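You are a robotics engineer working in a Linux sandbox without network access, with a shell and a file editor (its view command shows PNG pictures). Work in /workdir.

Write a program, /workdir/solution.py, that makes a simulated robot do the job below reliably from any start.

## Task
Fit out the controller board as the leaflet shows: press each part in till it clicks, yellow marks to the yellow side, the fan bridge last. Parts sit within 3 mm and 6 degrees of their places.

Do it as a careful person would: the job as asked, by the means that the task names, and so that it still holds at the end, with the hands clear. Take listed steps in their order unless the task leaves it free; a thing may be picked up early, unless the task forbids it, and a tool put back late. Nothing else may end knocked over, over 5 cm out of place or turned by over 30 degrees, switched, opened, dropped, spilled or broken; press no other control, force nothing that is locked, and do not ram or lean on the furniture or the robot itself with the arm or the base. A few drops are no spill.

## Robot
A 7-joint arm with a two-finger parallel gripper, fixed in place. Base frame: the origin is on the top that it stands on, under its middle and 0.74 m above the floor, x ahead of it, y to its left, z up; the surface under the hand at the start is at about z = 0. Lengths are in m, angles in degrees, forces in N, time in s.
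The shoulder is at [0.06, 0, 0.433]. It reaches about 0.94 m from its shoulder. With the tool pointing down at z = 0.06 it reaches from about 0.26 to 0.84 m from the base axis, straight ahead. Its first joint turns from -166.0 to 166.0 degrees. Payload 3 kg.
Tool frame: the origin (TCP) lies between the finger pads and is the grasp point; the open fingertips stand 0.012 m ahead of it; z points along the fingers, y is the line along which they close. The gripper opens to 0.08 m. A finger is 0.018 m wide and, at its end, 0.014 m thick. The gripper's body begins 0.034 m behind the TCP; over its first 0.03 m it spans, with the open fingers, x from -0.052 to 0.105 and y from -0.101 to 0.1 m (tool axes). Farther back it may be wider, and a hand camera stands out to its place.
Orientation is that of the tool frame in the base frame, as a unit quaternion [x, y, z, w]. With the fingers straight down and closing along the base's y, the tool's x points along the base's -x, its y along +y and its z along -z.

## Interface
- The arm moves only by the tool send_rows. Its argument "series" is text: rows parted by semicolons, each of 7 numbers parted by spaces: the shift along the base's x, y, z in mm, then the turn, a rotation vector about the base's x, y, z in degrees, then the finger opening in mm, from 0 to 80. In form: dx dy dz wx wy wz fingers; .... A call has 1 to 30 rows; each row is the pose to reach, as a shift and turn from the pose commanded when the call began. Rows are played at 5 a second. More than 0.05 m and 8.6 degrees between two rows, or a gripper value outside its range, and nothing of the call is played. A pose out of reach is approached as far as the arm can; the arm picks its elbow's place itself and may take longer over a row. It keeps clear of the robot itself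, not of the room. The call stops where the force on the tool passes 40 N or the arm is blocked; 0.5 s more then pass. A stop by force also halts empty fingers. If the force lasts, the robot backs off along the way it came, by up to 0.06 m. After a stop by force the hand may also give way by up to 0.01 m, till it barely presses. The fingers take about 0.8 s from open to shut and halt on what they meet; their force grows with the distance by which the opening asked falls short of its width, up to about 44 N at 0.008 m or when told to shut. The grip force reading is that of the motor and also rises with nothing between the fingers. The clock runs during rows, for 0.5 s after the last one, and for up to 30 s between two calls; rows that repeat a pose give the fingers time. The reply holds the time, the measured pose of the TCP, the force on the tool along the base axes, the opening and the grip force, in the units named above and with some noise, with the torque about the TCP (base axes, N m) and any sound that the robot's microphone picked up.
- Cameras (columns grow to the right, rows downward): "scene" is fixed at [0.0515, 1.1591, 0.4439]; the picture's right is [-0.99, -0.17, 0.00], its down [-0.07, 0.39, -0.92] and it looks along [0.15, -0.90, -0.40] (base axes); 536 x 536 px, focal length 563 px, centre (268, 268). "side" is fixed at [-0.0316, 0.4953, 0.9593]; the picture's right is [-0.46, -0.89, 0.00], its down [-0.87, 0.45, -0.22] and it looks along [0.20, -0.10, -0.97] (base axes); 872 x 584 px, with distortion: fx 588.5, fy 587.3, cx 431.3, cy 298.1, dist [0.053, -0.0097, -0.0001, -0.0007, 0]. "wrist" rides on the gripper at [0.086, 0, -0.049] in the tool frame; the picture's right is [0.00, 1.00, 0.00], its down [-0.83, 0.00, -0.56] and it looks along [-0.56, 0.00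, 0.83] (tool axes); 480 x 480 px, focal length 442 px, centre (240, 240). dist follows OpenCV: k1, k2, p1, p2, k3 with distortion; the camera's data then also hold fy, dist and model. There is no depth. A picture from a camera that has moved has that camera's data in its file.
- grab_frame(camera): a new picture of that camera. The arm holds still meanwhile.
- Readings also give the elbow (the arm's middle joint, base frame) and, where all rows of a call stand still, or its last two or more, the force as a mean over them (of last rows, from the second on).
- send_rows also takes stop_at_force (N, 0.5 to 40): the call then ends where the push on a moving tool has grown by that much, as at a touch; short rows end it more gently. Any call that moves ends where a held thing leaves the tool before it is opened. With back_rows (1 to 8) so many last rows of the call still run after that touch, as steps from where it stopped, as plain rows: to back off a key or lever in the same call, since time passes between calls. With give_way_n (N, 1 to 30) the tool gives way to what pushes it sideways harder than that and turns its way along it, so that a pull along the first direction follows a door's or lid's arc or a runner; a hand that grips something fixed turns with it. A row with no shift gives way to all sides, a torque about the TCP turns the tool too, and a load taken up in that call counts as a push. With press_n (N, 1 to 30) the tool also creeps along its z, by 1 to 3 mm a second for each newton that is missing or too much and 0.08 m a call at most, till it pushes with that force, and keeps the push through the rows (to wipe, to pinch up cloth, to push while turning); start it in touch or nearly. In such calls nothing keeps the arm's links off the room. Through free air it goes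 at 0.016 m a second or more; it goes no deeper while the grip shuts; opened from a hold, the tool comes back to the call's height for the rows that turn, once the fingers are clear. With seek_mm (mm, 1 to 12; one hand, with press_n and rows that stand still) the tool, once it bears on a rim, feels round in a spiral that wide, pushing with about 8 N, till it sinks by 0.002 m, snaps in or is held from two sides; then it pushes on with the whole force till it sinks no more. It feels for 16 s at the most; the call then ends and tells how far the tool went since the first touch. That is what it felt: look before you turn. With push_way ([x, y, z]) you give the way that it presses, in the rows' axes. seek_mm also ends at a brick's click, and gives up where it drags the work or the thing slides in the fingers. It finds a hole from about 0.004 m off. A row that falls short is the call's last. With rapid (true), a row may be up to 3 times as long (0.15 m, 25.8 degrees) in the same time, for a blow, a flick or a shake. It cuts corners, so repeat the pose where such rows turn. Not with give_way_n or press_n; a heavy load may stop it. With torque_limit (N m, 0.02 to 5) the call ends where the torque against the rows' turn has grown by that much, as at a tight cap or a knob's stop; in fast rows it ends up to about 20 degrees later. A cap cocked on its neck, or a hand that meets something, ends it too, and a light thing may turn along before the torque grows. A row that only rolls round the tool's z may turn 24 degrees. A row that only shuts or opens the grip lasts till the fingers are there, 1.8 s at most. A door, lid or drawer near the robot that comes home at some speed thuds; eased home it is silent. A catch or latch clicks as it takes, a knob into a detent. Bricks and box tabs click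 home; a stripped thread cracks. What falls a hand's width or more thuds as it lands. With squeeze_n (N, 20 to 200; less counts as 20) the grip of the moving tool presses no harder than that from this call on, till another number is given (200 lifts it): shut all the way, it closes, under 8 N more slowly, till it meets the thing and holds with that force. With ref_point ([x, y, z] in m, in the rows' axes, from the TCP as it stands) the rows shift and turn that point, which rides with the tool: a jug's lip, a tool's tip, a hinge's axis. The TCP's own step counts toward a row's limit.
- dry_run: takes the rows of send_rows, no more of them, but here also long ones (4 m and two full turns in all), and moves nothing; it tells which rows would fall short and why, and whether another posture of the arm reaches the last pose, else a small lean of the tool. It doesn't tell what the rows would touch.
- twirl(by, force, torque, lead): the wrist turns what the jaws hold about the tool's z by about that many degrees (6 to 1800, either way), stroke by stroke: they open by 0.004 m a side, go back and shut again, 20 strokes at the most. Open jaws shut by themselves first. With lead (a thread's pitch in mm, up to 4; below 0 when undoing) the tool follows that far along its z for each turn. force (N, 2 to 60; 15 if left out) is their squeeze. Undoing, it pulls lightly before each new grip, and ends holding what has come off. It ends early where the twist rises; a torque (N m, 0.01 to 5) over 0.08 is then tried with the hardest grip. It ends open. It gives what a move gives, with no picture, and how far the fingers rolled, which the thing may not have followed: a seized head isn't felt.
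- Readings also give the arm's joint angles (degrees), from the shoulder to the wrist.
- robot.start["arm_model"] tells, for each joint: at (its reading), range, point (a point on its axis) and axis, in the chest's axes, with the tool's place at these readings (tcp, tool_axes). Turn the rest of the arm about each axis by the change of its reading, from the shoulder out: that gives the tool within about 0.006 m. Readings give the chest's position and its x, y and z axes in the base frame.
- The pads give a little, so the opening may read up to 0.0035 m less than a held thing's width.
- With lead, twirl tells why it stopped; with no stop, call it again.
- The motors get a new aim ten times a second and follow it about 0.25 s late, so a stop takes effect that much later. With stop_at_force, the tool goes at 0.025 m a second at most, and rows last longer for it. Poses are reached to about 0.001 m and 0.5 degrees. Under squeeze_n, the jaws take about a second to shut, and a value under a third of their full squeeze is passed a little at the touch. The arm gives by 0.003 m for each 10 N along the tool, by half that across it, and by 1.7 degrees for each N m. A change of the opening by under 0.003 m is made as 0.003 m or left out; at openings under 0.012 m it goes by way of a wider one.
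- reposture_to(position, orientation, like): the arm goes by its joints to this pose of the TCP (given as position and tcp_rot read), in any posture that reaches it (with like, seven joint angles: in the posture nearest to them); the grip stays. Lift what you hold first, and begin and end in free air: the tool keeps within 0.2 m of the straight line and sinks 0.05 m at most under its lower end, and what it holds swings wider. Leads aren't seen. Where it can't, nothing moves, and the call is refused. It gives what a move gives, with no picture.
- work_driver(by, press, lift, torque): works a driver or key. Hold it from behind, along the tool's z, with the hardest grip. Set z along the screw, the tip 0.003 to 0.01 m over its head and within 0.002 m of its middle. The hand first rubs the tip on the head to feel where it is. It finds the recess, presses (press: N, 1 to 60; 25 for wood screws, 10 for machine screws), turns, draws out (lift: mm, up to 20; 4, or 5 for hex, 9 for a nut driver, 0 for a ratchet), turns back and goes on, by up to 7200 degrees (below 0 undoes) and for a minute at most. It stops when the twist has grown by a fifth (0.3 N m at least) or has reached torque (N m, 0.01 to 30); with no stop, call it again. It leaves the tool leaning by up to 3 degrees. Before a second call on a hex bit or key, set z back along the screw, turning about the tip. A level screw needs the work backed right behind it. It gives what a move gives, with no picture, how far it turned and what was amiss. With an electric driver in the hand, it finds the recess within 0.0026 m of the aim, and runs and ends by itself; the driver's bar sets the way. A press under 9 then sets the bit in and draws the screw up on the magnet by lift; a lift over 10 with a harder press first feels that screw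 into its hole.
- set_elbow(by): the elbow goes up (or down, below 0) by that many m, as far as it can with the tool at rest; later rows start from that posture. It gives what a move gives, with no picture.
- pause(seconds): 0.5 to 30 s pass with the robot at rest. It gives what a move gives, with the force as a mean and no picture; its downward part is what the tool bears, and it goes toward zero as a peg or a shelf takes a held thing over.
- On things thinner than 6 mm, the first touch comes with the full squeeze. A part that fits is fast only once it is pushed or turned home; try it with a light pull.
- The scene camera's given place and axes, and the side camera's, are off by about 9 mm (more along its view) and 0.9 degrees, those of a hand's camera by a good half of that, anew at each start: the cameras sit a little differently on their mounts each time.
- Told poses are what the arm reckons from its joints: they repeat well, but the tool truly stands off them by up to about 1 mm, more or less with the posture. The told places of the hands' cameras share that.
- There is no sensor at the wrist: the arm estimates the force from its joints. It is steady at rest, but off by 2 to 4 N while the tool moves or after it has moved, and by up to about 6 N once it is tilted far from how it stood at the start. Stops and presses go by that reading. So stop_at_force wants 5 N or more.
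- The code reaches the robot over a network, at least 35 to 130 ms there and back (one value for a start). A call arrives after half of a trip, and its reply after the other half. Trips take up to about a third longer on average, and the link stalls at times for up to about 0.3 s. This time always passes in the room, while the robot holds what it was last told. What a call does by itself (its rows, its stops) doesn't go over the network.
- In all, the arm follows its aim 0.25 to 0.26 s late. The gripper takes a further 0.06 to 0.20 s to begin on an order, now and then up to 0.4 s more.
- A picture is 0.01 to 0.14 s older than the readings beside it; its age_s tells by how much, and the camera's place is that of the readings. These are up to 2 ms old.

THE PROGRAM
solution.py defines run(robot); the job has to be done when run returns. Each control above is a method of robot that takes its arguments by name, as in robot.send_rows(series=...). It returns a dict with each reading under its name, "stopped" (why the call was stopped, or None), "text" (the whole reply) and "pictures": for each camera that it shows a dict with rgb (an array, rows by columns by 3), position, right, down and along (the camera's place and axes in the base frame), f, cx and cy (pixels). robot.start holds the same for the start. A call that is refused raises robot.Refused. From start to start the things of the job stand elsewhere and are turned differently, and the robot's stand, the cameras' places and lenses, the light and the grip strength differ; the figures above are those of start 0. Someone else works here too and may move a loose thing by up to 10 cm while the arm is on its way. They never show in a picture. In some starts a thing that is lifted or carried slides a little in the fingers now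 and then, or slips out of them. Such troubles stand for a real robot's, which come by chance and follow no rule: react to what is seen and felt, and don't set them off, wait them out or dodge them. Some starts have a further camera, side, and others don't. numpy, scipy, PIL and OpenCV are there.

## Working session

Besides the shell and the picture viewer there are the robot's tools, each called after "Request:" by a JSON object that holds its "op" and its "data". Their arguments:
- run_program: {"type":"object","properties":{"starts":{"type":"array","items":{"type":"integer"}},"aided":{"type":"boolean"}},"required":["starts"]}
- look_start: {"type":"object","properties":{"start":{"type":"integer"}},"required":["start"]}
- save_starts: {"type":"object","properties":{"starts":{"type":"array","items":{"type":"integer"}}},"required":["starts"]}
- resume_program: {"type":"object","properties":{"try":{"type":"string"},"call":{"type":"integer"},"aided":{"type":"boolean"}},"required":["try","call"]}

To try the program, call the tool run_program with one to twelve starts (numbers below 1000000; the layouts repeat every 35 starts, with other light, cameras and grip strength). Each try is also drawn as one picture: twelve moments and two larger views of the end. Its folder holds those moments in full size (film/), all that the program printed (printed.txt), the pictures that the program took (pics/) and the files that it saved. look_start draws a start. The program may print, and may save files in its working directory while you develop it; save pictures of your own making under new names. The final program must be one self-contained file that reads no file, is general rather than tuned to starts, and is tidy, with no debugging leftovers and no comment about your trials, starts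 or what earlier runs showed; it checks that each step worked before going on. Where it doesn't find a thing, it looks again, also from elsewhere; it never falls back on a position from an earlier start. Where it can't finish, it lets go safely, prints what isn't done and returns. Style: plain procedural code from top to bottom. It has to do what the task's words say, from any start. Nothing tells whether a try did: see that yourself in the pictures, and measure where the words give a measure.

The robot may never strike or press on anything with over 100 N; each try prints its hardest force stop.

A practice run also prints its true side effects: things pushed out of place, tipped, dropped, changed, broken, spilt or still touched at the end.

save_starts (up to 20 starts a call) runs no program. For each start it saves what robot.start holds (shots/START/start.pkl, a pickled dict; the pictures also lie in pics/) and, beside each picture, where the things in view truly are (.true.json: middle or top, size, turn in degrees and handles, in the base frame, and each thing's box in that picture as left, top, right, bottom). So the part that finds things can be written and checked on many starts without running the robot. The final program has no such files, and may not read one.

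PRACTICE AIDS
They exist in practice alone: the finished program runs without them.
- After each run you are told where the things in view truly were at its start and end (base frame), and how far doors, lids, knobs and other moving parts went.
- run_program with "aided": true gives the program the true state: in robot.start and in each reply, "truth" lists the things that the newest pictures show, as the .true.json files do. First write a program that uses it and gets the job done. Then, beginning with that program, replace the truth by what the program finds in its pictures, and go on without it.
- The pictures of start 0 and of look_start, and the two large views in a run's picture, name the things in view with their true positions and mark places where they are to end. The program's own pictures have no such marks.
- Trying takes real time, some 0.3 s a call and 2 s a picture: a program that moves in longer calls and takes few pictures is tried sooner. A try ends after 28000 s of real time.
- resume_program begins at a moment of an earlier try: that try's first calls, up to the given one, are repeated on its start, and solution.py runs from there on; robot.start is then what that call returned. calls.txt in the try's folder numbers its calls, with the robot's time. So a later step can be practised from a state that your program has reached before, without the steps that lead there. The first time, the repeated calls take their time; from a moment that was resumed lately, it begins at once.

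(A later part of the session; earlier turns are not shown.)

```bash
cd /workdir; cat src/s1*.py src/s2*.py
```

```text
"""Fit out the controller board: find the loose parts, stand them up, press them in, fan bridge last.

Lengths are in mm and angles in degrees. Poses are 4 x 4 matrices, often in stacks. The board frame has its origin on
the table under the middle of the controller, x along its lettering and z up. A part's frame has its origin in the
middle of the face that meets the socket, with the pins along -z and the yellow mark towards -y.
"""
import cv2
import numpy as np
from scipy.spatial.transform import Rotation

cv2.setNumThreads(1)


class Record:
    """A set of named values."""

    def __init__(self, **values):
        vars(self).update(values)


# ---------------------------------------------------------------------------------------------------------- geometry

def turn(vector):
    """Rotation matrices of rotation vectors."""
    flat = np.radians(np.reshape(vector, (-1, 3)))
    return Rotation.from_rotvec(flat).as_matrix().reshape(np.shape(vector) + (3,))


def turn_vector(matrix):
    return Rotation.from_matrix(matrix[..., :3, :3]).as_rotvec(degrees=True)


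def pose(rotation=np.eye(3), position=(0, 0, 0)):
    position = np.asarray(position, float)
    out = np.zeros(np.broadcast_shapes(rotation.shape[:-2], position.shape[:-1]) + (4, 4))
    out[..., :3, :3], out[..., :3, 3], out[..., 3, 3] = rotation, position, 1
    return out


def shift(x=0, y=0, z=0):
    return pose(position=np.stack(np.broadcast_arrays(x, y, z), -1))


def spin(x=0, y=0, z=0):
    return pose(turn(np.stack(np.broadcast_arrays(x, y, z), -1)))


def nudge(step):
    """The pose of a shift followed by a rotation vector."""
    return pose(turn(step[..., 3:6]), step[..., :3])


def invert(frame):
    back = np.swapaxes(frame[..., :3, :3], -1, -2)
    return pose(back, -(back @ frame[..., :3, 3:])[..., 0])


def apply(frame, points):
    return np.asarray(points, float) @ np.swapaxes(frame[..., :3, :3], -1, -2) + (
        frame[..., None, :3, 3] if np.ndim(points) > 1 else frame[..., :3, 3])


def length(vectors):
    return np.linalg.norm(vectors, axis=-1)


def angle_between(first, second):
    trace = (first[..., :3, :3] * second[..., :3, :3]).sum((-1, -2))
    return np.degrees(np.arccos(np.clip((trace - 1) / 2, -1, 1)))


def tilt_of(frames):
    """The angle of the frames' z axes from straight up."""
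    return np.degrees(np.arccos(np.clip(frames[..., 2, 2], -1, 1)))


def grid(*axes):
    """All combinations of the given values, one flat array for each argument."""
    return [values.ravel() for values in np.meshgrid(*axes, indexing='ij')]


def sphere_points(count):
    height = 1 - (2 * np.arange(count) + 1) / count
    around = np.arange(count) * np.pi * (3 - 5 ** 0.5)
    return np.c_[np.sqrt(1 - height ** 2) * np.cos(around), np.sqrt(1 - height ** 2) * np.sin(around), height]


def frame_along(direction):
    """Rotations whose z axes are the given unit vectors."""
    across = np.cross(direction, [0.36, 0.48, 0.8])
    across /= length(across)[..., None]
    return np.stack([across, np.cross(direction, across), direction], -1)


CORNERS = np.stack(grid((-1, 1), (-1, 1), (-1, 1)), 1)


def solids(limits, frame=np.eye(4)):
    """Boxes given as (x from, x to, y from, y to, z from, z to) in a frame, as their poses and half sizes."""
    limits = np.reshape(limits, (-1, 3, 2)).astype(float)
    return frame @ pose(position=limits.mean(2)), (limits[..., 1] - limits[..., 0]) / 2


def joined(*groups):
    return tuple(np.concatenate(items) for items in zip(*groups))


def box_corners(group):
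    return apply(group[0], CORNERS * group[1][:, None])


def separation(first, first_half, second, second_half):
    """The widest gap between pairs of boxes along their separating axes; below zero where they overlap."""
    axes = np.swapaxes(first[:, :3, :3], 1, 2)
    cosine, offset = axes @ second[:, :3, :3], (axes @ (second - first)[:, :3, 3:])[..., 0]
    size, a, b = abs(cosine), [1, 2, 0], [2, 0, 1]
    own = abs(offset) - first_half - (size * second_half[:, None]).sum(2)
    other = abs((offset[..., None] * cosine).sum(1)) - (first_half[..., None] * size).sum(1) - second_half
    crossed = (abs(offset[:, b, None] * cosine[:, a] - offset[:, a, None] * cosine[:, b])
               - first_half[:, a, None] * size[:, b] - first_half[:, b, None] * size[:, a]
               - second_half[:, None, a] * size[:, :, b] - second_half[:, None, b] * size[:, :, a])
    sine = np.sqrt(np.maximum(1 - cosine ** 2, 1e-9))
    crossed = np.where(sine > 0.03, crossed / sine, -1e9).max((1, 2))
    return np.maximum(np.maximum(own.max(1), other.max(1)), crossed)


def clearance(frames, body, obstacles, enough=10.0):
    """For each frame, the least gap between the body's boxes in that frame and the obstacles, up to enough."""
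    gaps, back = np.full(len(frames), float(enough)), invert(obstacles[0])

    def distances(points, which):
        return length(np.maximum(abs(apply(back[which], points)) - obstacles[1][which, None], 0))

    for box, half in zip(*body):
        live, reach = np.nonzero(gaps > -1)[0], length(half) + enough
        for chunk in np.array_split(live, len(live) // 1000 + 1) if len(live) else []:
            placed = frames[chunk] @ box
            middle = placed[:, :3, 3].mean(0, keepdims=True)
            around = np.nonzero(distances(middle, slice(None))[:, 0] < reach + length(placed[:, :3, 3] - middle).max())[0]
            near, index = np.nonzero(distances(placed[:, :3, 3], around) < reach)
            near = around[near]
            height = (abs(placed[index, 2, :3]) * half).sum(1) + (abs(back[near, :3, 2]) * obstacles[1][near]).sum(1)
            level = abs(placed[index, 2, 3] - obstacles[0][near, 2, 3]) < height + enough
            near, index = near[level], index[level]
            halves = np.broadcast_to(half, (len(index), 3))
            np.minimum.at(gaps, chunk[index], separation(placed[index], halves, obstacles[0][near], obstacles[1][near]))
    return gaps


# -------------------------------------------------------------------------------------- the board and parts as boxes

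# Colours relative to the kit's beige: the pale and the full end of each in (log red/green, log blue/green), the
# scatter about that line, and the mean and scatter of log brightness.
COLOURS = {'blue': (-0.17, 0.38, -0.78, 0.72, 0.10, -0.5, 0.6), 'red': (0.25, 0.08, 1.2, 0, 0.06, -0.5, 0.6),
           'green': (-0.3, -0.12, -0.75, -0.38, 0.05, -0.5, 0.5), 'purple': (0.08, 0.3, 0.33, 0.8, 0.05, -0.5, 0.6),
           'orange': (0.3, -0.2, 0.6, -0.58, 0.06, -0.3, 0.5), 'yellow': (0.05, -0.3, 0.13, -1.1, 0.06, -0.4, 0.55),
           'gold': (0.03, -0.15, 0.17, -0.7, 0.07, -0.5, 0.7), 'navy': (-0.1, 0.27, -0.28, 0.58, 0.06, -0.9, 0.4),
           'white': (-0.05, 0.1, 0, 0, 0.05, 0, 0.45), 'black': (-0.05, 0.1, 0, -0.02, 0.05, -1.1, 0.35),
           'slate': (-0.07, 0.13, -0.09, 0.16, 0.025, -0.65, 0.33), 'metal': (-0.06, 0.12, -0.03, 0.08, 0.04, -0.1, 0.7),
           'paper': (-0.04, 0.08, -0.03, 0.06, 0.025, 0.15, 0.25), 'kit': (-0.01, 0.01, 0, -0.01, 0.025, -0.1, 0.33),
           'table': (-0.08, 0.12, -0.09, 0.15, 0.025, -0.1, 0.22), 'dark': (-0.06, 0.13, -0.03, 0.08, 0.035, -0.75, 0.45),
           'pcb': (-0.2, -0.02, -0.65, -0.24, 0.05, -0.5, 0.4), 'label': (-0.05, 0.1, -0.03, 0.06, 0.04, 0, 0.7)}
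COLOUR_NAMES = list(COLOURS)
FLAT = [(90, 0), (90, 90), (90, 180), (90, 270)]


def box(colour, size_x, size_y, bottom, top, x=0.0, y=0.0, sharp=True):
    """A coloured box; one that isn't sharp stands in for a round shape, whose edges are not looked for."""
    limits = (x - size_x / 2, x + size_x / 2, y - size_y / 2, y + size_y / 2, bottom, top)
    return Record(colour=colour, limits=limits, sharp=sharp)


def module(board, top, size_x, size_y, row, pins, pitch):
    """A small circuit board with a yellow edge and two rows of pins."""
    return ([box(board, size_x, size_y, 2.5, 4.1), box('yellow', size_x + 0.2, 2.6, 2.5, 4.3, y=1.2 - size_y / 2),
             box('yellow', pins * pitch + 0.5 * (pins > 8), 2.5, 0, 2.5, y=-row),
             box('black', pins * pitch + 0.5 * (pins > 8), 2.5, 0, 2.5, y=row)] + top
            + [box('gold', 0.6, 0.6, -6, 0, (i - (pins - 1) / 2) * pitch, y) for i in range(pins) for y in (-row, row)])


def new_kind(boxes, sign, body, pins, keyed=False, tipping=None, slim=False, lying=FLAT):
    """A kind of part. Sign is the colour that it is found by; body and pins are its bulk. Tipping is the lean from
    which it still settles on its pins, if it can stand on them. A slim part can go into its socket with the hand
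    leaning. Lying lists how it rests on its sides: by its tilt, and by its turn about its own z axis."""
    return Record(boxes=boxes, sign=sign, body=body, pins=pins, keyed=keyed, tipping=tipping, slim=slim, lying=lying)


def driver(colour):
    sink = [box(colour, 14, 11.2, 4.1, 6.8, y=0.3)]
    sink += [box(colour, 1.25, 11.2, 6.8, 16, (i - 2.5) * 2.55, 0.3) for i in range(6)]
    return new_kind(module('white', sink, 20.2, 15.3, 6.35, 8, 2.54), colour,
                    [(-7, 7, -5.2, 5.4, 4.1, 16), (-10.1, 10.1, -7.6, 7.6, 0, 4.1)], [(-9.2, 9.2, -6.7, 6.7, -6, 0)],
                    keyed=True, tipping=14, lying=[(94, 90), (103, 270), (105, 0), (105, 180)])


def fuse(colour):
    boxes = [box(colour, 18.8, 4.7, 0, 10.8), box(colour, 19, 5.4, 10.8, 12.7)]
    boxes += [box('metal', 5.2, 0.6, -6.6, 0, x) for x in (-4.65, 4.65)]
    return new_kind(boxes, colour, [(-9.5, 9.5, -2.5, 2.5, 0, 12.7)], [(-7.3, 7.3, -0.3, 0.3, -6.6, 0)], slim=True)


def relay():
    boxes = [box('slate', 22.8, 15.5, 0, 21.9)]
    boxes += [box('gold', 4.9, 0.6, -7.2, 0, x, y) for x in (-4.8, 4.8) for y in (-4.5, 4.5)]
    return new_kind(boxes, 'slate', [(-11.5, 11.5, -7.8, 7.8, 0, 22)], [(-7.3, 7.3, -4.8, 4.8, -7.2, 0)], tipping=4)


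def radio():
    return new_kind(module('navy', [box('metal', 19.6, 15.5, 4.1, 9.8, y=1)], 24.8, 21.8, 9.5, 10, 2.2), 'yellow',
                    [(-9.8, 9.8, -6.8, 8.8, 4.1, 9.8), (-12.4, 12.4, -10.9, 10.9, 0, 4.1)],
                    [(-10.2, 10.2, -9.8, 9.8, -6, 0)], keyed=True, tipping=20)


def plug():
    boxes = [box('green', 20.6, 13.1, 0, 13.9), box('green', 17.7, 5.7, -6.8, 0),
             box('yellow', 20, 2.7, 13.5, 14.2, y=-5.25)]
    for x in (-7.6, -2.5, 2.5, 7.6):
        boxes += [box('white', 3.2, 3.2, 13.8, 14, x, 0.8, False), box('black', 3.2, 0.1, 3.4, 6.6, x, -6.55, False)]
    return new_kind(boxes, 'green', [(-10.3, 10.3, -6.5, 6.5, 0, 14)], [(-8.9, 8.9, -2.9, 2.9, -6.8, 0)],
                    keyed=True, tipping=4)


def memory_stick():
    boxes = [box('purple', 16.3, 7.6, 0, 26.7), box('metal', 12, 4.5, -8, 0),
             box('yellow', 12, 2.7, 17.1, 27.1, y=-2.75)]
    return new_kind(boxes, 'purple', [(-8.4, 8.4, -4, 4, 0, 27)], [(-6, 6, -2.3, 2.3, -8, 0)],
                    keyed=True, tipping=0.5, slim=True)


def bridge():
    boxes = [box('black', 39.8, 39.8, 13, 23.5), box('orange', 41, 41, 9.2, 12.9, sharp=False)]
    for side in (-1, 1):
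        boxes += [box('orange', 79, 17.9, 9.2, 13, side * 59.5), box('orange', 12, 12, 0, 9.2, side * 92, sharp=False),
                  box('orange', 5, 5, -8, 0, side * 92, sharp=False)]
    body = [(-20, 20, -20, 20, 13, 23.5), (-99, 99, -9, 9, 9, 13), (-13, 13, -23, 23, 9, 13), (-19, 19, -19, 19, 9, 13),
            (-99, -85, -7, 7, 0, 9), (85, 99, -7, 7, 0, 9)]
    return new_kind(boxes, 'orange', body, [(-95, -89, -3, 3, -8, 0), (89, 95, -3, 3, -8, 0)], slim=True,
                    lying=[(50, 90), (50, 270), (106, 90), (106, 270)])


KINDS = {'blue driver': driver('blue'), 'red driver': driver('red'), 'red fuse': fuse('red'), 'blue fuse': fuse('blue'),
         'radio': radio(), 'relay': relay(), 'memory stick': memory_stick(), 'plug': plug(), 'fan bridge': bridge()}

# The leaflet's steps in their order: the part and the middle of its seat.
STEPS = [('blue driver', -60, 32, 34.6), ('blue driver', -20, 32, 34.6), ('blue driver', 20, 32, 34.6),
         ('red driver', 60, 32, 34.6), ('red fuse', -70, -8, 34.6), ('blue fuse', -28, -8, 34.6),
         ('radio', 68, -10, 34.6), ('relay', 18, -10, 34.6), ('memory stick', 52, -48, 34.6),
         ('plug', -68, -46, 34.6), ('plug', -24, -46, 34.6), ('fan bridge', 0, 32, 46)]

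# Sockets: colour, size, size of a slot, the slots' offsets. The kit's holders are 5 mm larger and have the same slots.
SOCKETS = {'blue driver': ('dark', 25, 19.2, 20.6, 2.8, (-6.35, 6.35)),
           'red driver': ('dark', 25, 19.2, 20.6, 2.8, (-6.35, 6.35)),
           'red fuse': ('red', 22, 9, 16.4, 2.8, (0,)), 'blue fuse': ('blue', 22, 9, 16.4, 2.8, (0,)),
           'radio': ('dark', 27, 25.6, 22.6, 2.8, (-9.5, 9.5)), 'relay': ('dark', 25, 18, 16.4, 2.8, (-4.5, 4.5)),
           'memory stick': ('white', 18.2, 10.4, 14, 6.2, (0,)), 'plug': ('green', 24, 13, 20, 7.6, (0,))}
HOLDERS = [('blue driver', -255, -55), ('blue driver', -205, -55), ('blue driver', -155, -55), ('red driver', -255, 5),
           ('red fuse', -205, 5), ('blue fuse', -155, 5), ('relay', 155, 5), ('radio', 210, 5), ('plug', 155, -55),
           ('plug', 210, -55), ('memory stick', 262, -25)]
KIT_TOP, HOLDER_TOP, PCB_TOP = 12, 21.8, 25.6


def board_boxes():
    """The kit and the empty controller, from the bottom up."""
    boxes = [box('kit', 600, 220, 0, KIT_TOP, y=10), box('label', 122, 15, KIT_TOP, KIT_TOP + 0.1, y=-87, sharp=False)]
    for x, y in zip(*grid((-1, 1), (-1, 1))):
        boxes += [box('orange', 23, 5, KIT_TOP, 20, x * 101.5, y * 72.5, sharp=False),
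                  box('orange', 5, 20, KIT_TOP, 20, x * 110.5, y * 65, sharp=False)]
    boxes += [box('dark', 14, 14, KIT_TOP, HOLDER_TOP, x, 94, sharp=False) for x in (-277, -93)]
    for name, x, y in HOLDERS:
        _, size_x, size_y, slot_x, slot_y, rows = SOCKETS[name]
        boxes.append(box('dark', size_x + 5, size_y + 5, KIT_TOP, HOLDER_TOP, x, y))
        boxes += [box('black', slot_x, slot_y - 0.2, HOLDER_TOP - 0.1, HOLDER_TOP + 0.02, x, y + row) for row in rows]
    boxes += [box('metal', 216, 140, KIT_TOP, PCB_TOP - 0.2, sharp=False), box('pcb', 204, 126, PCB_TOP - 0.2, PCB_TOP)]
    for name, x, y, top in STEPS[:-1]:
        colour, size_x, size_y, slot_x, slot_y, rows = SOCKETS[name]
        keyed = KINDS[name].keyed
        if 'driver' in name:
            boxes.append(box(KINDS[name].sign, size_x + 6, size_y + 6, PCB_TOP, PCB_TOP + 0.1, x, y, sharp=False))
        boxes.append(box(colour, size_x, size_y, PCB_TOP, top, x, y))
        boxes += [box('black', slot_x, slot_y, top - 0.1, top + 0.02, x, y + row)
                  for row in rows if row >= 0 or not keyed]
        if keyed:
            boxes.append(box('yellow', slot_x + 0.2, 2.5, PCB_TOP + 1, top + 0.1, x, y - size_y / 2 + 1.15))
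    return boxes + [box('dark', 14, 14, PCB_TOP, 46, x, 32, sharp=False) for x in (-92, 92)]


def make_model(boxes, spacing):
    """Boxes as arrays, with points along their edges."""
    limits = np.array([item.limits for item in boxes], float)
    low, high = limits[:, 0::2], limits[:, 1::2]
    owners, points, ways = [], [], []
    for index, axis, first, second in zip(*grid(np.arange(len(boxes)), (0, 1, 2), (0, 1), (0, 1))):
        size = np.roll(high[index] - low[index], -axis)
        if boxes[index].sharp and size[0] > 1.4 and (first or size[1] > 0.3) and (second or size[2] > 0.3):
            count = max(1, round(size[0] / spacing / (1 + size[0] / 150)))
            share = np.c_[(np.arange(count) + 0.5) / count, np.full(count, first), np.full(count, second)]
            points.append(low[index] + np.roll(share * size, axis, 1))
            owners += [index] * count
            ways += [axis] * count
    return Record(low=low, high=high, colours=np.array([COLOUR_NAMES.index(item.colour) for item in boxes]),
                  edges=np.vstack(points), owners=np.array(owners), ways=np.eye(3)[ways],
                  corners=box_corners(solids(limits)))


def cast(model, origins, rays):
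    """How far along each ray the model is met, which box (-1 for none), and the axis of the face."""
    steep = (1 / np.where(abs(rays) < 1e-9, 1e-9, rays)).astype(np.float32).T[..., None]
    origins = np.atleast_2d(origins).T[..., None]
    first = (model.low.T[:, None] - origins).astype(np.float32) * steep
    second = (model.high.T[:, None] - origins).astype(np.float32) * steep
    entries = np.minimum(first, second)
    entry = entries.max(0)
    entry[(entry > np.maximum(first, second).min(0)) | (entry <= 0)] = 1e9
    each, nearest = np.arange(len(entry)), entry.argmin(1)
    distance = entry[each, nearest]
    return distance, np.where(distance < 1e9, nearest, -1), entries[:, each, nearest].argmax(0)
```

```bash
cd /workdir; cat src/s3*.py src/s4*.py
```

```text
# --------------------------------------------------------------------------------------------------- arm and obstacles

world = Record()
CAMERA = pose(np.array([[0, 1, 0], [-0.8265, 0, -0.563], [-0.563, 0, 0.8265]]).T, (86, 0, -48.6))
HAND_BODY = solids([(-22, 22, -102, 102, -104, -34), (-32, 32, -102, 102, -104, -60), (-53, -20, -19, 19, -95, -46.3),
                    (70, 99.5, -18, 18, -70, -53), (20, 105, -18, 18, -110, -62), (-65, 65, -75, 75, -160, -104),
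                    (-58, 58, -58, 58, -290, -160)])
STAND = solids([(-202, 145, -140, 220, 53, 102), (-100, 140, -65, 65, 100, 500), (-100, 115, -103, 103, 100, 500)])
TABLE = solids([(-2000, 2000, -2000, 2000, -100, 0)])


def fingers(opening):
    half = opening / 2
    return solids([(-9, 9, half, half + 15, -7, 12), (-9, 9, -half - 15, -half, -7, 12),
                   (-11, 11, half + 5, half + 26, -34, -7), (-11, 11, -half - 26, -half - 5, -34, -7)])


def hand(opening):
    return joined(fingers(opening), HAND_BODY)


def part_solids(part, frame=None):
    return solids(part.kind.body + part.kind.pins, part.pose if frame is None else frame)


def obstacles(without=None):
    """Everything that the hand has to keep clear of, in the base frame."""
    parts = [part for part in world.parts if part is not without and (part.sure or part.merit > 20)]
    return joined(TABLE, STAND, *world.furniture, *map(part_solids, parts))


def tool_pose(heading, tilt):
    """The tool pointing down with its camera towards the heading, then tilted so that the camera rises."""
    return spin(z=heading) @ spin(180) @ spin(y=tilt)


def forward(joints):
    """Tool poses for rows of joint angles, with the joints' points and axes."""
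    arm, frame, points, axes = world.arm, pose(position=np.zeros((len(joints), 3))), [], []
    for angles, point, axis in zip((joints - arm.at).T, arm.points, arm.axes):
        points.append(apply(frame, point))
        axes.append(frame[:, :3, :3] @ axis)
        rotation = turn(angles[:, None] * axis)
        frame = frame @ pose(rotation, point - rotation @ point)
    return frame @ arm.tool, np.stack(points, 1), np.stack(axes, 1)


def inverse(targets):
    """Joint angles for tool poses, with the elbow up as far as the joints allow, and whether each pose is reached."""
    bearing = np.degrees(np.arctan2(targets[:, 1, 3], targets[:, 0, 3] - world.arm.points[0, 0]))
    heading = np.degrees(np.arctan2(targets[:, 1, 0] + targets[:, 0, 1], targets[:, 0, 0] - targets[:, 1, 1]))
    joints = np.tile([0, 25, 0, 120, 0, 55, 0.0], (len(targets), 1))
    joints[:, 0], joints[:, 6] = bearing, (405 - heading + bearing) % 360 - 225
    low, high = world.arm.range.T + [[3], [-3]]
    for step in range(36):
        frames, points, axes = forward(joints)
        error = np.c_[(targets - frames)[:, :3, 3] / 5, turn_vector(targets @ invert(frames))]
        error *= np.minimum(1, 25 / (length(error)[:, None] + 1e-9))
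        slopes = np.concatenate([np.radians(np.cross(axes, frames[:, None, :3, 3] - points)) / 5, axes], 2)
        free = slopes * np.where((joints <= low) | (joints >= high), 0.02, 1)[..., None]
        relax = -0.3 * joints * (np.arange(7) == 2) * (step < 27)
        wanted = error - (relax[..., None] * slopes).sum(1)
        change = free @ np.linalg.solve(np.swapaxes(free, 1, 2) @ slopes + 0.002 * np.eye(6), wanted[..., None])
        joints = np.clip(joints + relax + change[..., 0], low, high)
    return joints, length(error) < 0.1


def forearm_clearance(joints):
    _, points, _ = forward(joints)
    elbow, wrist = points[:, 3], points[:, 5]
    frames = pose(frame_along((elbow - wrist) / length(elbow - wrist)[:, None]), wrist)
    return clearance(frames, solids([(-65, 65, -65, 65, -65, 300)]), joined(TABLE, *world.furniture))


def reachable(targets):
    """Which tool poses the arm can take without its forearm meeting anything, and its joint angles there."""
    if not len(targets):
        return np.zeros(0, bool), np.zeros((0, 7))
    joints, reached = inverse(targets)
    return reached & (forearm_clearance(joints) > 5), joints


def tool_now():
    return pose(Rotation.from_quat(world.reply['tcp_rot']).as_matrix(), 1000 * np.array(world.reply['position']))


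def opening_now():
    return 1000 * world.reply['gripper_width']


def joints_now():
    return np.array(world.reply['joint angles'])


def rows_text(start, poses, opening):
    rows = np.c_[(poses - start)[:, :3, 3], turn_vector(poses @ invert(start)), np.full(len(poses), opening)]
    return ';'.join(' '.join(f'{value:.3f}' for value in row) for row in rows)


def send(series, **options):
    """Plays rows and counts the clicks that are heard. False if the call was stopped or fell short."""
    world.reply = world.robot.send_rows(series=series, **options)
    world.clicks += world.reply['text'].count('snap')
    trace_reply() #D
    return not world.reply['stopped'] and 'out of reach' not in world.reply['text']


def follow(poses, opening=None, **options):
    """Takes the tool through the poses. False if a call was stopped or fell short."""
    start, world.opening = tool_now(), world.opening if opening is None else opening
    while len(poses):
        count = min(30, np.argmax(np.r_[angle_between(poses, start) > 170, True]))
        if not send(rows_text(start, poses[:count], world.opening), **options):
            return False
        start, poses = poses[count - 1], poses[count:]
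    return True


def straight(start, end, step=40.0):
    offset, rotation = (end - start)[:3, 3], turn_vector(end @ invert(start))
    count = max(1, int(np.ceil(max(length(offset) / step, length(rotation) / 7.5))))
    share = np.arange(1, count + 1)[:, None] / count
    return pose(turn(share * rotation) @ start[:3, :3], start[:3, 3] + share * offset)


def move(target, step=40.0, opening=None, **options):
    return follow(straight(tool_now(), target, step), opening, **options)


def set_fingers(opening, **options):
    """Moves the fingers with the tool at rest and returns the opening that they come to."""
    follow(np.array([tool_now()] * 2), opening, **options)
    return opening_now()


def swing(start, end, first, last):
    """The tool's way from start to end as the joints turn from first to last, no lower than its ends."""
    share = np.linspace(0, 1, 240)[:, None]
    joints = first + share * (last - first)
    frames = forward(joints)[0]
    frames[:, :3, 3] += (1 - share) * (start - frames[0])[:3, 3]
    frames[:, 2, 3] = np.maximum(frames[:, 2, 3], min(start[2, 3], end[2, 3]))
    effort = np.maximum(length(np.diff(frames[:, :3, 3], axis=0)) / 40, angle_between(frames[1:], frames[:-1]) / 6.8)
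    count = max(1, int(np.ceil(effort.sum())))
    index = 1 + np.searchsorted(np.cumsum(effort), effort.sum() * np.arange(1, count) / count)
    return np.concatenate([frames[index], end[None]]), np.concatenate([joints[index], last[None]])


def route(start, first, end, last, body):
    """A clear way between two poses: direct if possible, else raised or by way of a place high over the board."""
    blocks, best = obstacles(world.held), (-3, None)
    for rise, inward in ((0, 0), (50, 0), (80, 0.4), (130, 0.3), (150, 0.7), (220, 1)):
        stops = np.array([start, end])
        stops[:, :3, 3] += inward * (world.board - stops)[:, :3, 3] * [1, 1, 0] + [0, 0, rise]
        stops[:, 2, 3] = np.minimum(stops[:, 2, 3], max(start[2, 3], end[2, 3], 300))
        if rise:
            joints, reached = inverse(stops)
            joints[:, 6] += 360 * np.round((np.array([first[6], last[6]]) - joints[:, 6]) / 360)
            if not reached.all():
                continue
            legs = [swing(start, stops[0], first, joints[0]), swing(*stops, *joints),
                    swing(stops[1], end, joints[1], last)]
        else:
            legs = [swing(start, end, first, last)]
        poses, joints = joined(*legs)
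        gap = min(clearance(poses, body, blocks).min(), forearm_clearance(joints).min())
        if gap > best[0] + 1:
            best = gap, poses
        if gap > 8:
            break
    return best[1]


def travel(target, opening=None):
    """Goes through free air to the target. If the arm can't get there, it goes back and False is given."""
    start, joints = tool_now(), inverse(target[None])[0][0]
    body = hand(max(opening_now(), opening or 0))
    if world.held:
        body = joined(body, part_solids(world.held, world.held.in_hand))
    poses = route(start, joints_now(), target, joints, body)
    if poses is None and move(shift(z=40) @ start, stop_at_force=15):
        note('! no route') #D
        start = tool_now()
        poses = route(start, joints_now(), target, joints, body)
    if poses is None:
        return False
    if follow(np.concatenate([poses, poses[-1:]]), opening):
        return True
    if world.reply['stopped'] and 'blocked' not in world.reply['stopped']:
        return False
    if repose(target, joints):
        return True
    reached = (length((poses - tool_now())[:, :3, 3]) + 5 * angle_between(poses, tool_now())).argmin()
    for back in np.concatenate([start[None], poses[:reached]])[::-1]:
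        move(back)
    return False


def repose(target, joints):
    """Takes the tool to a pose near by in the planned posture of the arm."""
    if length((target - tool_now())[:3, 3]) > 150 or angle_between(target, tool_now()) > 60:
        return False
    try:
        world.reply = world.robot.reposture_to(position=list(target[:3, 3] / 1000), like=list(joints),
                                               orientation=list(Rotation.from_matrix(target[:3, :3]).as_quat()))
    except world.robot.Refused:
        return False
    note('! reposed', world.reply['stopped']) #D
    return not world.reply['stopped']


def connect(robot):
    model, chest = robot.start['arm_model'], 1000 * np.array(robot.start['chest position'])
    axes = np.array(model['axis'])
    world.arm = Record(at=np.array(model['at']), range=np.array(model['range']), axes=axes / length(axes)[:, None],
                       points=1000 * np.array(model['point']) + chest,
                       tool=pose(Rotation.from_matrix(np.array(model['tool_axes']).T).as_matrix(),
                                 1000 * np.array(model['tcp']) + chest))
    world.arm.range[0] = np.clip(world.arm.range[0], -120, 120)  # farther round, the elbow meets the camera's pole
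    world.robot, world.reply, world.opening, world.clicks = robot, robot.start, 80, 0
    world.failures, world.laid = [], 0
    world.board, world.camera_error, world.furniture, world.parts, world.held = tool_now(), np.eye(4), [], [], None


# ------------------------------------------------------------------------------------------- fitting models to edges

def project(picture, points):
    return points[..., :2] / np.maximum(points[..., 2:], 1) * picture.focal + picture.centre


def camera_of(picture):
    return picture.told @ world.camera_error


def seen_from(picture, frame):
    return invert(camera_of(picture)) @ frame


def paint(image, picture, boxes, value):
    """Fills the outlines of boxes, given by their corners in the camera's frame."""
    for corners in boxes:
        ahead, behind = corners[corners[:, 2] > 10], corners[corners[:, 2] <= 10]
        if len(ahead):
            share = (ahead[:, None, 2:] - 10) / (ahead[:, None, 2:] - behind[:, 2:])
            cut = (ahead[:, None] + share * (behind - ahead[:, None])).reshape(-1, 3)
            outline = cv2.convexHull(np.round(project(picture, np.vstack([ahead, cut])) * 4).astype(np.int32))
            cv2.fillConvexPoly(image, outline, value, shift=2)


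def visible_edges(model, picture, frame):
    """The edge points that should show in the picture: their numbers, pixels and normals."""
    points = apply(frame, model.edges)
    pixels = project(picture, points)
    column, row = np.clip(pixels, 0, len(picture.hidden) - 1).astype(int).T
    free = (points[:, 2] > 30) & (picture.hidden[row, column] == 0)
    if picture.relief is not None:
        free &= apply(camera_of(picture), points)[:, 2] > picture.relief[row, column]
    index = np.nonzero(free)[0]
    points, pixels = points[index], pixels[index]
    tangents = project(picture, points + 0.1 * model.ways[index] @ frame[:3, :3].T) - pixels
    normals = tangents[:, ::-1] * [1, -1] / (length(tangents)[:, None] + 1e-9)
    sides = [np.c_[(pixels + side * normals - picture.centre) / picture.focal, np.ones(len(index))] @ frame[:3, :3]
             for side in (-0.7, 0.7)]
    depths, boxes, faces = np.stack([cast(model, invert(frame)[:3, 3], rays) for rays in sides], 1)
    colours = np.where(boxes < 0, -1, model.colours[boxes.astype(int)])
    differ = (colours[0] != colours[1]) | (faces[0] != faces[1]) | (abs(depths[0] - depths[1]) > 2)
    shown = (boxes == model.owners[index]).any(0) & (abs(depths.min(0) - points[:, 2]) < 1.4) & differ
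    return index[shown], pixels[shown], normals[shown]


def match_edges(model, picture, frame, reach):
    """Looks across each of the model's edges, about reach pixels far, for the edge in the picture."""
    index, pixels, normals = visible_edges(model, picture, frame)
    if not len(index):
        return Record(picture=picture, points=np.zeros((0, 3)), pixels=pixels, normals=normals, weights=np.zeros(0))
    steps = np.arange(-np.ceil(2.5 * reach) - 1.5, np.ceil(2.5 * reach) + 1.6, 0.5)
    samples = (pixels[:, None] + steps[:, None] * normals[:, None]).astype(np.float32)
    profile = cv2.remap(picture.image, samples, None, cv2.INTER_LINEAR, borderMode=cv2.BORDER_REPLICATE)
    slope = length(profile[:, 2:] - profile[:, :-2])
    strength = (slope / (slope + 0.06 * length(profile[:, 1:-1]) + 5))[:, 1:-1] ** 2
    peaks = (slope[:, 1:-1] >= slope[:, 2:]) & (slope[:, 1:-1] > slope[:, :-2])
    merit = peaks * strength * np.exp(-0.5 * (steps[2:-2] / reach) ** 2)
    each, best = np.arange(len(index)), merit.argmax(1)
    before, top, after = (slope[each, best + i] for i in range(3))
    offsets = steps[best + 2] + np.clip(0.25 * (before - after) / np.minimum(before - 2 * top + after, -1e-6), -1, 1)
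    return Record(picture=picture, points=model.edges[index], pixels=pixels + offsets[:, None] * normals,
                  normals=normals, weights=strength[each, best] * (merit.max(1) > 0.01))


def solve(matches, frames_of, values, spread, reach):
    """One robust least-squares step. frames_of(values) gives the model's pose in each camera, and the values are
    expected within spread of zero. Returns the values and a quality from 0 to about 0.5."""
    def misses(trial):
        return np.concatenate([((project(m.picture, apply(frame, m.points)) - m.pixels) * m.normals).sum(1)
                               for m, frame in zip(matches, frames_of(trial))])

    weights, miss = np.concatenate([m.weights for m in matches]), misses(values)
    slopes = np.stack([(misses(values + 1e-3 * unit) - miss) / 1e-3 for unit in np.eye(len(values))], 1)
    prior, step = np.asarray(spread, float) ** -2, np.zeros(len(values))
    for _ in range(4):
        trust = weights / (1 + ((miss + slopes @ step) / (0.6 * reach)) ** 2) ** 2 / reach
        step = -np.linalg.solve(slopes.T @ (trust[:, None] * slopes) + np.diag(prior),
                                slopes.T @ (trust * miss) + prior * values)
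    return values + step, (weights * np.exp(-((miss + slopes @ step) / 1.0) ** 2)).sum() / (len(weights) + 10)


def fit_edges(model, pictures, frame, spread, reaches, pivot=np.eye(4)):
    """Moves a model about a pivot, by about spread in the pivot's axes, till its edges lie on those in the pictures."""
    seen, back = [seen_from(picture, frame @ pivot) for picture in pictures], invert(pivot)

    def frames_of(trial):
        return np.array(seen) @ (nudge(trial) @ back)

    values, quality = np.zeros(6), 0
    for reach in reaches:
        matches = [match_edges(model, picture, at, reach) for picture, at in zip(pictures, frames_of(values))]
        values, quality = solve(matches, frames_of, values, spread, reach)
    return frame @ pivot @ nudge(values) @ back, quality


def edge_field(picture):
    """How strongly, and which way, the colour changes at each pixel. Times edge_weights, it tells how well an edge fits."""
    across, down = (cv2.Sobel(picture.image, cv2.CV_32F, *order, scale=0.125) for order in ((1, 0), (0, 1)))
    field = np.dstack([(across * across).sum(2), (across * down).sum(2), (down * down).sum(2)])
    field /= (field[..., 0] + field[..., 2] + (0.06 * length(picture.image) + 5) ** 2)[..., None]
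    return cv2.GaussianBlur(field, (0, 0), 1.2) * (picture.hidden == 0)[..., None]


def edge_weights(normals):
    x, y = normals.T
    return np.c_[x * x - y * y, 4 * x * y, y * y - x * x]


def slide_onto_edges(model, picture, frame, radius):
    """Slides a model across the picture, by up to radius pixels, to where its edges agree best with those seen."""
    field = np.pad(edge_field(picture), ((radius, radius), (radius, radius), (0, 0)))
    seen, size = seen_from(picture, frame), 2 * radius + 1
    _, pixels, normals = visible_edges(model, picture, seen)
    merit = np.zeros((size, size))
    for (column, row), weights in zip(np.round(pixels).astype(int), edge_weights(normals)):
        merit += field[row:row + size, column:column + size] @ weights
    row, column = np.degrees((np.array(np.unravel_index(merit.argmax(), merit.shape)) - radius) / picture.focal)
    return camera_of(picture) @ spin(-row, column) @ seen
```

```bash
cd /workdir; cat src/s5*.py src/s6*.py
```

```text
# ------------------------------------------------------------------------------------- taking pictures, finding the board

BOARD = make_model(board_boxes(), 2.5)


def read_picture(shot):
    axes = Rotation.from_matrix(np.array([shot['right'], shot['down'], shot['along']]).T).as_matrix()
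    tool = pose(axes @ CAMERA[:3, :3].T, tool_now()[:3, 3])
    picture = Record(tool=tool, told=tool @ CAMERA, focal=shot['f'], centre=np.array([shot['cx'], shot['cy']]) - 0.5,
                     image=cv2.GaussianBlur(shot['rgb'].astype(np.float32), (0, 0), 0.7),
                     hidden=np.zeros(shot['rgb'].shape[:2], np.uint8), evidence=None, relief=None)
    paint(picture.hidden, picture, apply(seen_from(picture, tool), box_corners(fingers(opening_now()))), 1)
    picture.hidden = cv2.dilate(picture.hidden, np.ones((9, 9)), borderValue=1)
    return picture


def take_picture():
    return read_picture(world.robot.grab_frame(camera='wrist')['pictures']['wrist'])


def look_at(point, distances, taken=(), apart=30, tilts=(34, 17, 0, 50), headings=np.arange(0, 360, 20), slant=1.0):
    """A picture of a point from a pose that is quickly reached, looks down steeply (as far as slant asks for that) and
    looks in another direction than the pictures already taken. None if there is no such pose."""
    distance, tilt, heading = grid(distances, tilts, headings)
    poses = pose(position=point) @ tool_pose(heading, tilt) @ pose(CAMERA[:3, :3]) @ shift(z=-distance) @ invert(CAMERA)
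    sight = (poses @ CAMERA)[:, :3, 2]
    cost = 3 * slant * abs(tilt - tilts[0]) + 2 * abs(distance - distances[0])
    for picture in taken:
        cost = cost + 12 * np.maximum(0, apart - np.degrees(np.arccos(np.clip(sight @ picture.told[:3, 2], -1, 1))))
    clear = clearance(poses, hand(80), obstacles(), 12) >= 12
    poses, cost = poses[clear], cost[clear]
    able, joints = reachable(poses)
    cost = cost + abs(joints - joints_now()).max(1, initial=0) + 2 * np.maximum(0, abs(joints[:, 2]) - 15)
    for index in np.nonzero(able)[0][np.argsort(cost[able])][:9:2]:
        if travel(poses[index], 80):
            return take_picture()
    return None


def on_level(picture, pixels, height):
    """Where the rays through these pixels meet a level plane."""
    camera = camera_of(picture)
    rays = np.c_[(pixels - picture.centre) / picture.focal, np.ones(len(pixels))] @ camera[:3, :3].T
    return camera[:3, 3] + rays * (height - camera[2, 3]) / np.minimum(rays[:, 2:], -0.05)


def green_patches(picture):
    """Large green patches as they would lie at the controller's height: middle, heading and sizes, largest first."""
    red, green, blue = np.moveaxis(cv2.blur(picture.image, (3, 3)) + 8, 2, 0)
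    mask = ((green > 1.2 * red) & (green > 1.03 * blue)).astype(np.uint8)
    outlines = cv2.findContours(cv2.morphologyEx(mask, cv2.MORPH_CLOSE, np.ones((5, 5))), cv2.RETR_EXTERNAL,
                                cv2.CHAIN_APPROX_SIMPLE)[0]
    patches = []
    for outline in sorted(outlines, key=cv2.contourArea, reverse=True)[:4]:
        middle, size, heading = cv2.minAreaRect(on_level(picture, outline[:, 0], PCB_TOP)[:, :2].astype(np.float32))
        if min(size) > 30 and 250 < length(middle) < 900:
            patches.append(Record(middle=np.r_[middle, 0], heading=heading + 90 * (size[1] > size[0]),
                                  misfit=abs(max(size) - 204) + abs(min(size) - 126)))
    return sorted(patches, key=lambda patch: patch.misfit)


def board_in(picture, guess, radius=24):
    """The board's pose as this one picture shows it, and the quality of the fit."""
    guess = slide_onto_edges(BOARD, picture, guess, radius)
    return fit_edges(BOARD, [picture], guess, [6, 6, 6, 1, 1, 1.5], [4, 3, 2, 1.5, 1])


def find_board():
    """Looks down from high up, ever farther to both sides, till the controller is recognised. Gives that picture."""
    start = np.degrees(np.arctan2(*tool_now()[1::-1, 3]))
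    move(shift(z=max(0, 340 - tool_now()[2, 3])) @ tool_now())
    bearings = np.clip(start, -60, 60) + np.array([0, 40, -40, 80, -80, 120, -120])
    for radius, bearing in zip(*grid((480, 620), bearings[abs(bearings) < 130])):
        picture = look_at(turn([0, 0, bearing]) @ [radius, 0, 0], (480,), tilts=(34, 25), slant=5)
        for _ in range(3):
            patches = green_patches(picture) if picture else []
            if not patches:
                break
            if patches[0].misfit < 25:
                fits = [board_in(picture, pose(turn([0, 0, patches[0].heading + way]), patches[0].middle), 10)
                        for way in (0, 180)]
                frame, quality = max(fits, key=lambda fit: fit[1])
                if quality > 0.25:
                    world.board = frame
                    return picture
            if length((patches[0].middle - picture.told[:3, 3])[:2]) < 30:
                break
            picture = look_at(patches[0].middle, (480,), tilts=(34, 25), slant=5)
    return None


def calibrate(picture, matches):
    """Adds a picture of the board to those matched so far, and finds from them all how the camera really sits on the
    hand and where the board lies."""
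    frame, quality = board_in(picture, world.board)
    if quality < 0.2:
        return
    matches.append(match_edges(BOARD, picture, seen_from(picture, frame), 1))
    level = pose(turn([0, 0, turn_vector(world.board)[2]]), world.board[:3, 3] * [1, 1, 0])
    values = np.r_[world.camera_error[:3, 3], turn_vector(world.camera_error), np.zeros(6)]
    for reach in (40, 20, 8, 3, 1.5, 1):
        values, _ = solve(matches, lambda v: [invert(m.picture.told @ nudge(v)) @ level @ nudge(v[6:]) for m in matches],
                          values, [6, 6, 6, 0.6, 0.6, 0.6, 20, 20, 0.3, 0.05, 0.05, 3], reach)
    world.camera_error, world.board = nudge(values), level @ nudge(values[6:])


def board_solids():
    limits = [item.limits for item in board_boxes() if item.colour not in ('black', 'yellow', 'label')]
    return solids(limits, world.board)


def overview(aside=0):
    """Overlapping pictures of the kit and the table round it, from its nearer end on."""
    points = apply(world.board, [(x + aside, 20 - 2 * aside, 0) for x in (-330, -200, -70, 60, 190, 300)])
    if length(points[-1] - tool_now()[:3, 3]) < length(points[0] - tool_now()[:3, 3]):
        points = points[::-1]
    headings = turn_vector(world.board)[2] + np.array([0, 90, 180, 270, 20, 70, 110, 160, 200, 250, 290, 340])
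    pictures = [look_at(point, (400, 360, 320), tilts=(34, 22, 46, 10), headings=headings, slant=3) for point in points]
    return [picture for picture in pictures if picture]


def learn_scene():
    """Finds the board and calibrates the camera on it. Gives the pictures of the overview, or None."""
    matches, picture = [], find_board()
    if not picture:
        return None
    calibrate(picture, matches)
    world.furniture = [board_solids(), leaflet_solids(world.board @ shift(y=150), 320)]
    pictures, close = overview(), []
    for _ in range(3):
        picture = look_at(apply(world.board, (0, 0, PCB_TOP)), (210,), close, 55, tilts=(0,))
        close += [picture] if picture else []
    for picture in pictures + close:
        calibrate(picture, matches)
    world.furniture[0] = board_solids()
    return pictures if len(matches) > 3 else None


def leaflet_solids(foot, half_width):
    return solids([(-half_width, half_width, 0, 200, 0, 285)], foot @ spin(-19))


# ------------------------------------------------------------------------------------------------ evidence of colours

EDGE = COLOUR_NAMES.index('paper') + 1
VIVID = slice(COLOUR_NAMES.index('yellow'))
GREYS = slice(COLOUR_NAMES.index('white'), EDGE)
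STAND_AND_SHADOW = joined(STAND, solids([(-208, 151, -146, 226, 0, 60)]))


def expected_colours(picture):
    """The colour that each pixel would have without the loose parts."""
    labels = np.full(picture.hidden.shape, COLOUR_NAMES.index('table'), np.uint8)
    for corners, colour in zip(apply(seen_from(picture, world.board), BOARD.corners), BOARD.colours):
        paint(labels, picture, [corners], int(colour))
    return labels


def is_ground(labels):
    return (labels == COLOUR_NAMES.index('kit')) | (labels == COLOUR_NAMES.index('table'))


def learn_white(pictures):
    kit = [picture.image[(expected_colours(picture) == COLOUR_NAMES.index('kit')) & (picture.hidden == 0)]
           for picture in pictures]
    world.white = np.median(np.vstack(kit), 0).astype(np.float32)


def colour_likelihoods(picture, labels):
    """The log likelihood of each colour at each pixel, with soft shadows evened out."""
    logs = np.log(picture.image / world.white + 0.06)
    red, blue, light = logs[..., 0] - logs[..., 1], logs[..., 2] - logs[..., 1], logs.mean(2)
    ground = is_ground(labels) & (picture.hidden == 0) & (abs(red + 0.04) < 0.11) & (abs(blue - 0.07) < 0.14)
    shade = np.zeros_like(light)
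    for tolerance in (0.8, 0.4, 0.25):
        weights = (ground & (abs(light - shade) < tolerance)).astype(np.float32)
        total, count = (cv2.blur(cv2.blur(values, (99, 99)), (99, 99)) for values in (weights * light, weights))
        shade = (total + 0.01 * total.sum() / (count.sum() + 1)) / (count + 0.01)
    maps = []
    for red_0, blue_0, red_1, blue_1, scatter, mean, spread in COLOURS.values():
        way_red, way_blue = red_1 - red_0, blue_1 - blue_0
        span = (way_red ** 2 + way_blue ** 2) ** 0.5
        share = np.clip(((red - red_0) * way_red + (blue - blue_0) * way_blue) / span ** 2, 0, 1)
        miss = ((red - red_0 - share * way_red) ** 2 + (blue - blue_0 - share * way_blue) ** 2) / scatter ** 2
        miss += ((light - shade - mean) / spread) ** 2
        maps.append(-4 * np.log1p(miss / 6) - float(np.log(scatter * (2.5 * scatter + span) * spread)))
    return np.array(maps)


def evidence_of(picture):
    """For each colour of the parts, how much better than the empty scene it explains each pixel (-50 to 50). One more
    layer tells of edges that the empty scene doesn't have."""
    if picture.evidence is None:
        paint(picture.hidden, picture, apply(invert(camera_of(picture)), box_corners(STAND_AND_SHADOW)), 1)
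        labels = expected_colours(picture)
        maps = colour_likelihoods(picture, labels)
        empty, near = maps.max(0) - 2.5, np.ones((5, 5))
        for colour in np.unique(labels):
            empty = np.where(cv2.dilate((labels == colour).astype(np.uint8), near), np.maximum(empty, maps[colour]), empty)
        evidence = np.clip(20 * (maps[:EDGE] - empty), -50, 50)
        evidence[VIVID] = [cv2.erode(layer, np.ones((3, 3))) for layer in evidence[VIVID]]
        plain = is_ground(labels) & (cv2.dilate(labels, near) == cv2.erode(labels, near))
        evidence[GREYS] = np.where(plain, evidence[GREYS], np.minimum(evidence[GREYS], 0))
        slope = sum(cv2.Sobel(picture.image, cv2.CV_32F, *order, scale=0.125) ** 2 for order in ((1, 0), (0, 1))).sum(2)
        slope = cv2.GaussianBlur(slope / (slope + (0.025 * length(picture.image) + 2) ** 2), (0, 0), 0.8)
        picture.evidence = (np.concatenate([evidence, [(70 * slope - 20) * np.where(plain, 1, 0.3)]])
                            * (picture.hidden == 0)).astype(np.int8)
    return picture.evidence


def layer_at(picture, layer, points):
    """The values of a picture's layer at points of the base frame; zero where they are out of view."""
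    pixels = project(picture, apply(invert(camera_of(picture)), points))
    column, row = np.moveaxis(np.clip(pixels + 0.5, 0, len(layer) - 1).astype(int), -1, 0)
    return layer[row, column] * (picture.hidden[row, column] == 0)


def find_leaflet(pictures):
    """The middle of the leaflet's foot: paper shows just above that line, and none before or beside it."""
    along = np.arange(-200, 201, 20)
    points = [(x, y, max(0, 2.9 * y), np.sign(y)) for x in along for y in (-14, -4, 1.5, 3)]
    points = np.array(points + [(side * x, y, 2.9 * y, -1) for side in (-1, 1) for x in (220, 240, 270) for y in (1, 6)])
    paper = [np.clip(evidence_of(picture)[COLOUR_NAMES.index('paper')], -15, 30) for picture in pictures]
    foot = world.board @ shift(y=195)
    for size in (1, 0.25):
        x, y, heading = grid(np.arange(-200, 201, 40) * size, np.arange(-75, 76, 5) * size, np.arange(-18, 19, 2) * size)
        feet = foot @ shift(x, y) @ spin(z=heading)
        values = sum(layer_at(picture, layer, apply(feet, points[:, :3])) @ points[:, 3]
                     for picture, layer in zip(pictures, paper))
        foot = feet[(values - 0.3 * abs(x) * size).argmax()]
    return foot if values.max() > 600 else None


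def cloth_solids(pictures):
    """Low boxes wherever the pictures agree on something large and blue."""
    x, y = grid(np.arange(-640, 641, 20), np.arange(-300, 301, 20))
    votes, points = np.zeros(len(x)), apply(world.board, np.c_[x, y, np.full(len(x), 15)])
    for picture in pictures:
        blue = (evidence_of(picture)[COLOUR_NAMES.index('blue')] > 10).astype(np.uint8)
        votes += layer_at(picture, 3.0 * cv2.morphologyEx(blue, cv2.MORPH_OPEN, np.ones((30, 30))) - 2, points)
    return solids([(u - 10, u + 10, v - 10, v + 10, 0, 32) for u, v in zip(x[votes > 0], y[votes > 0])], world.board)
```

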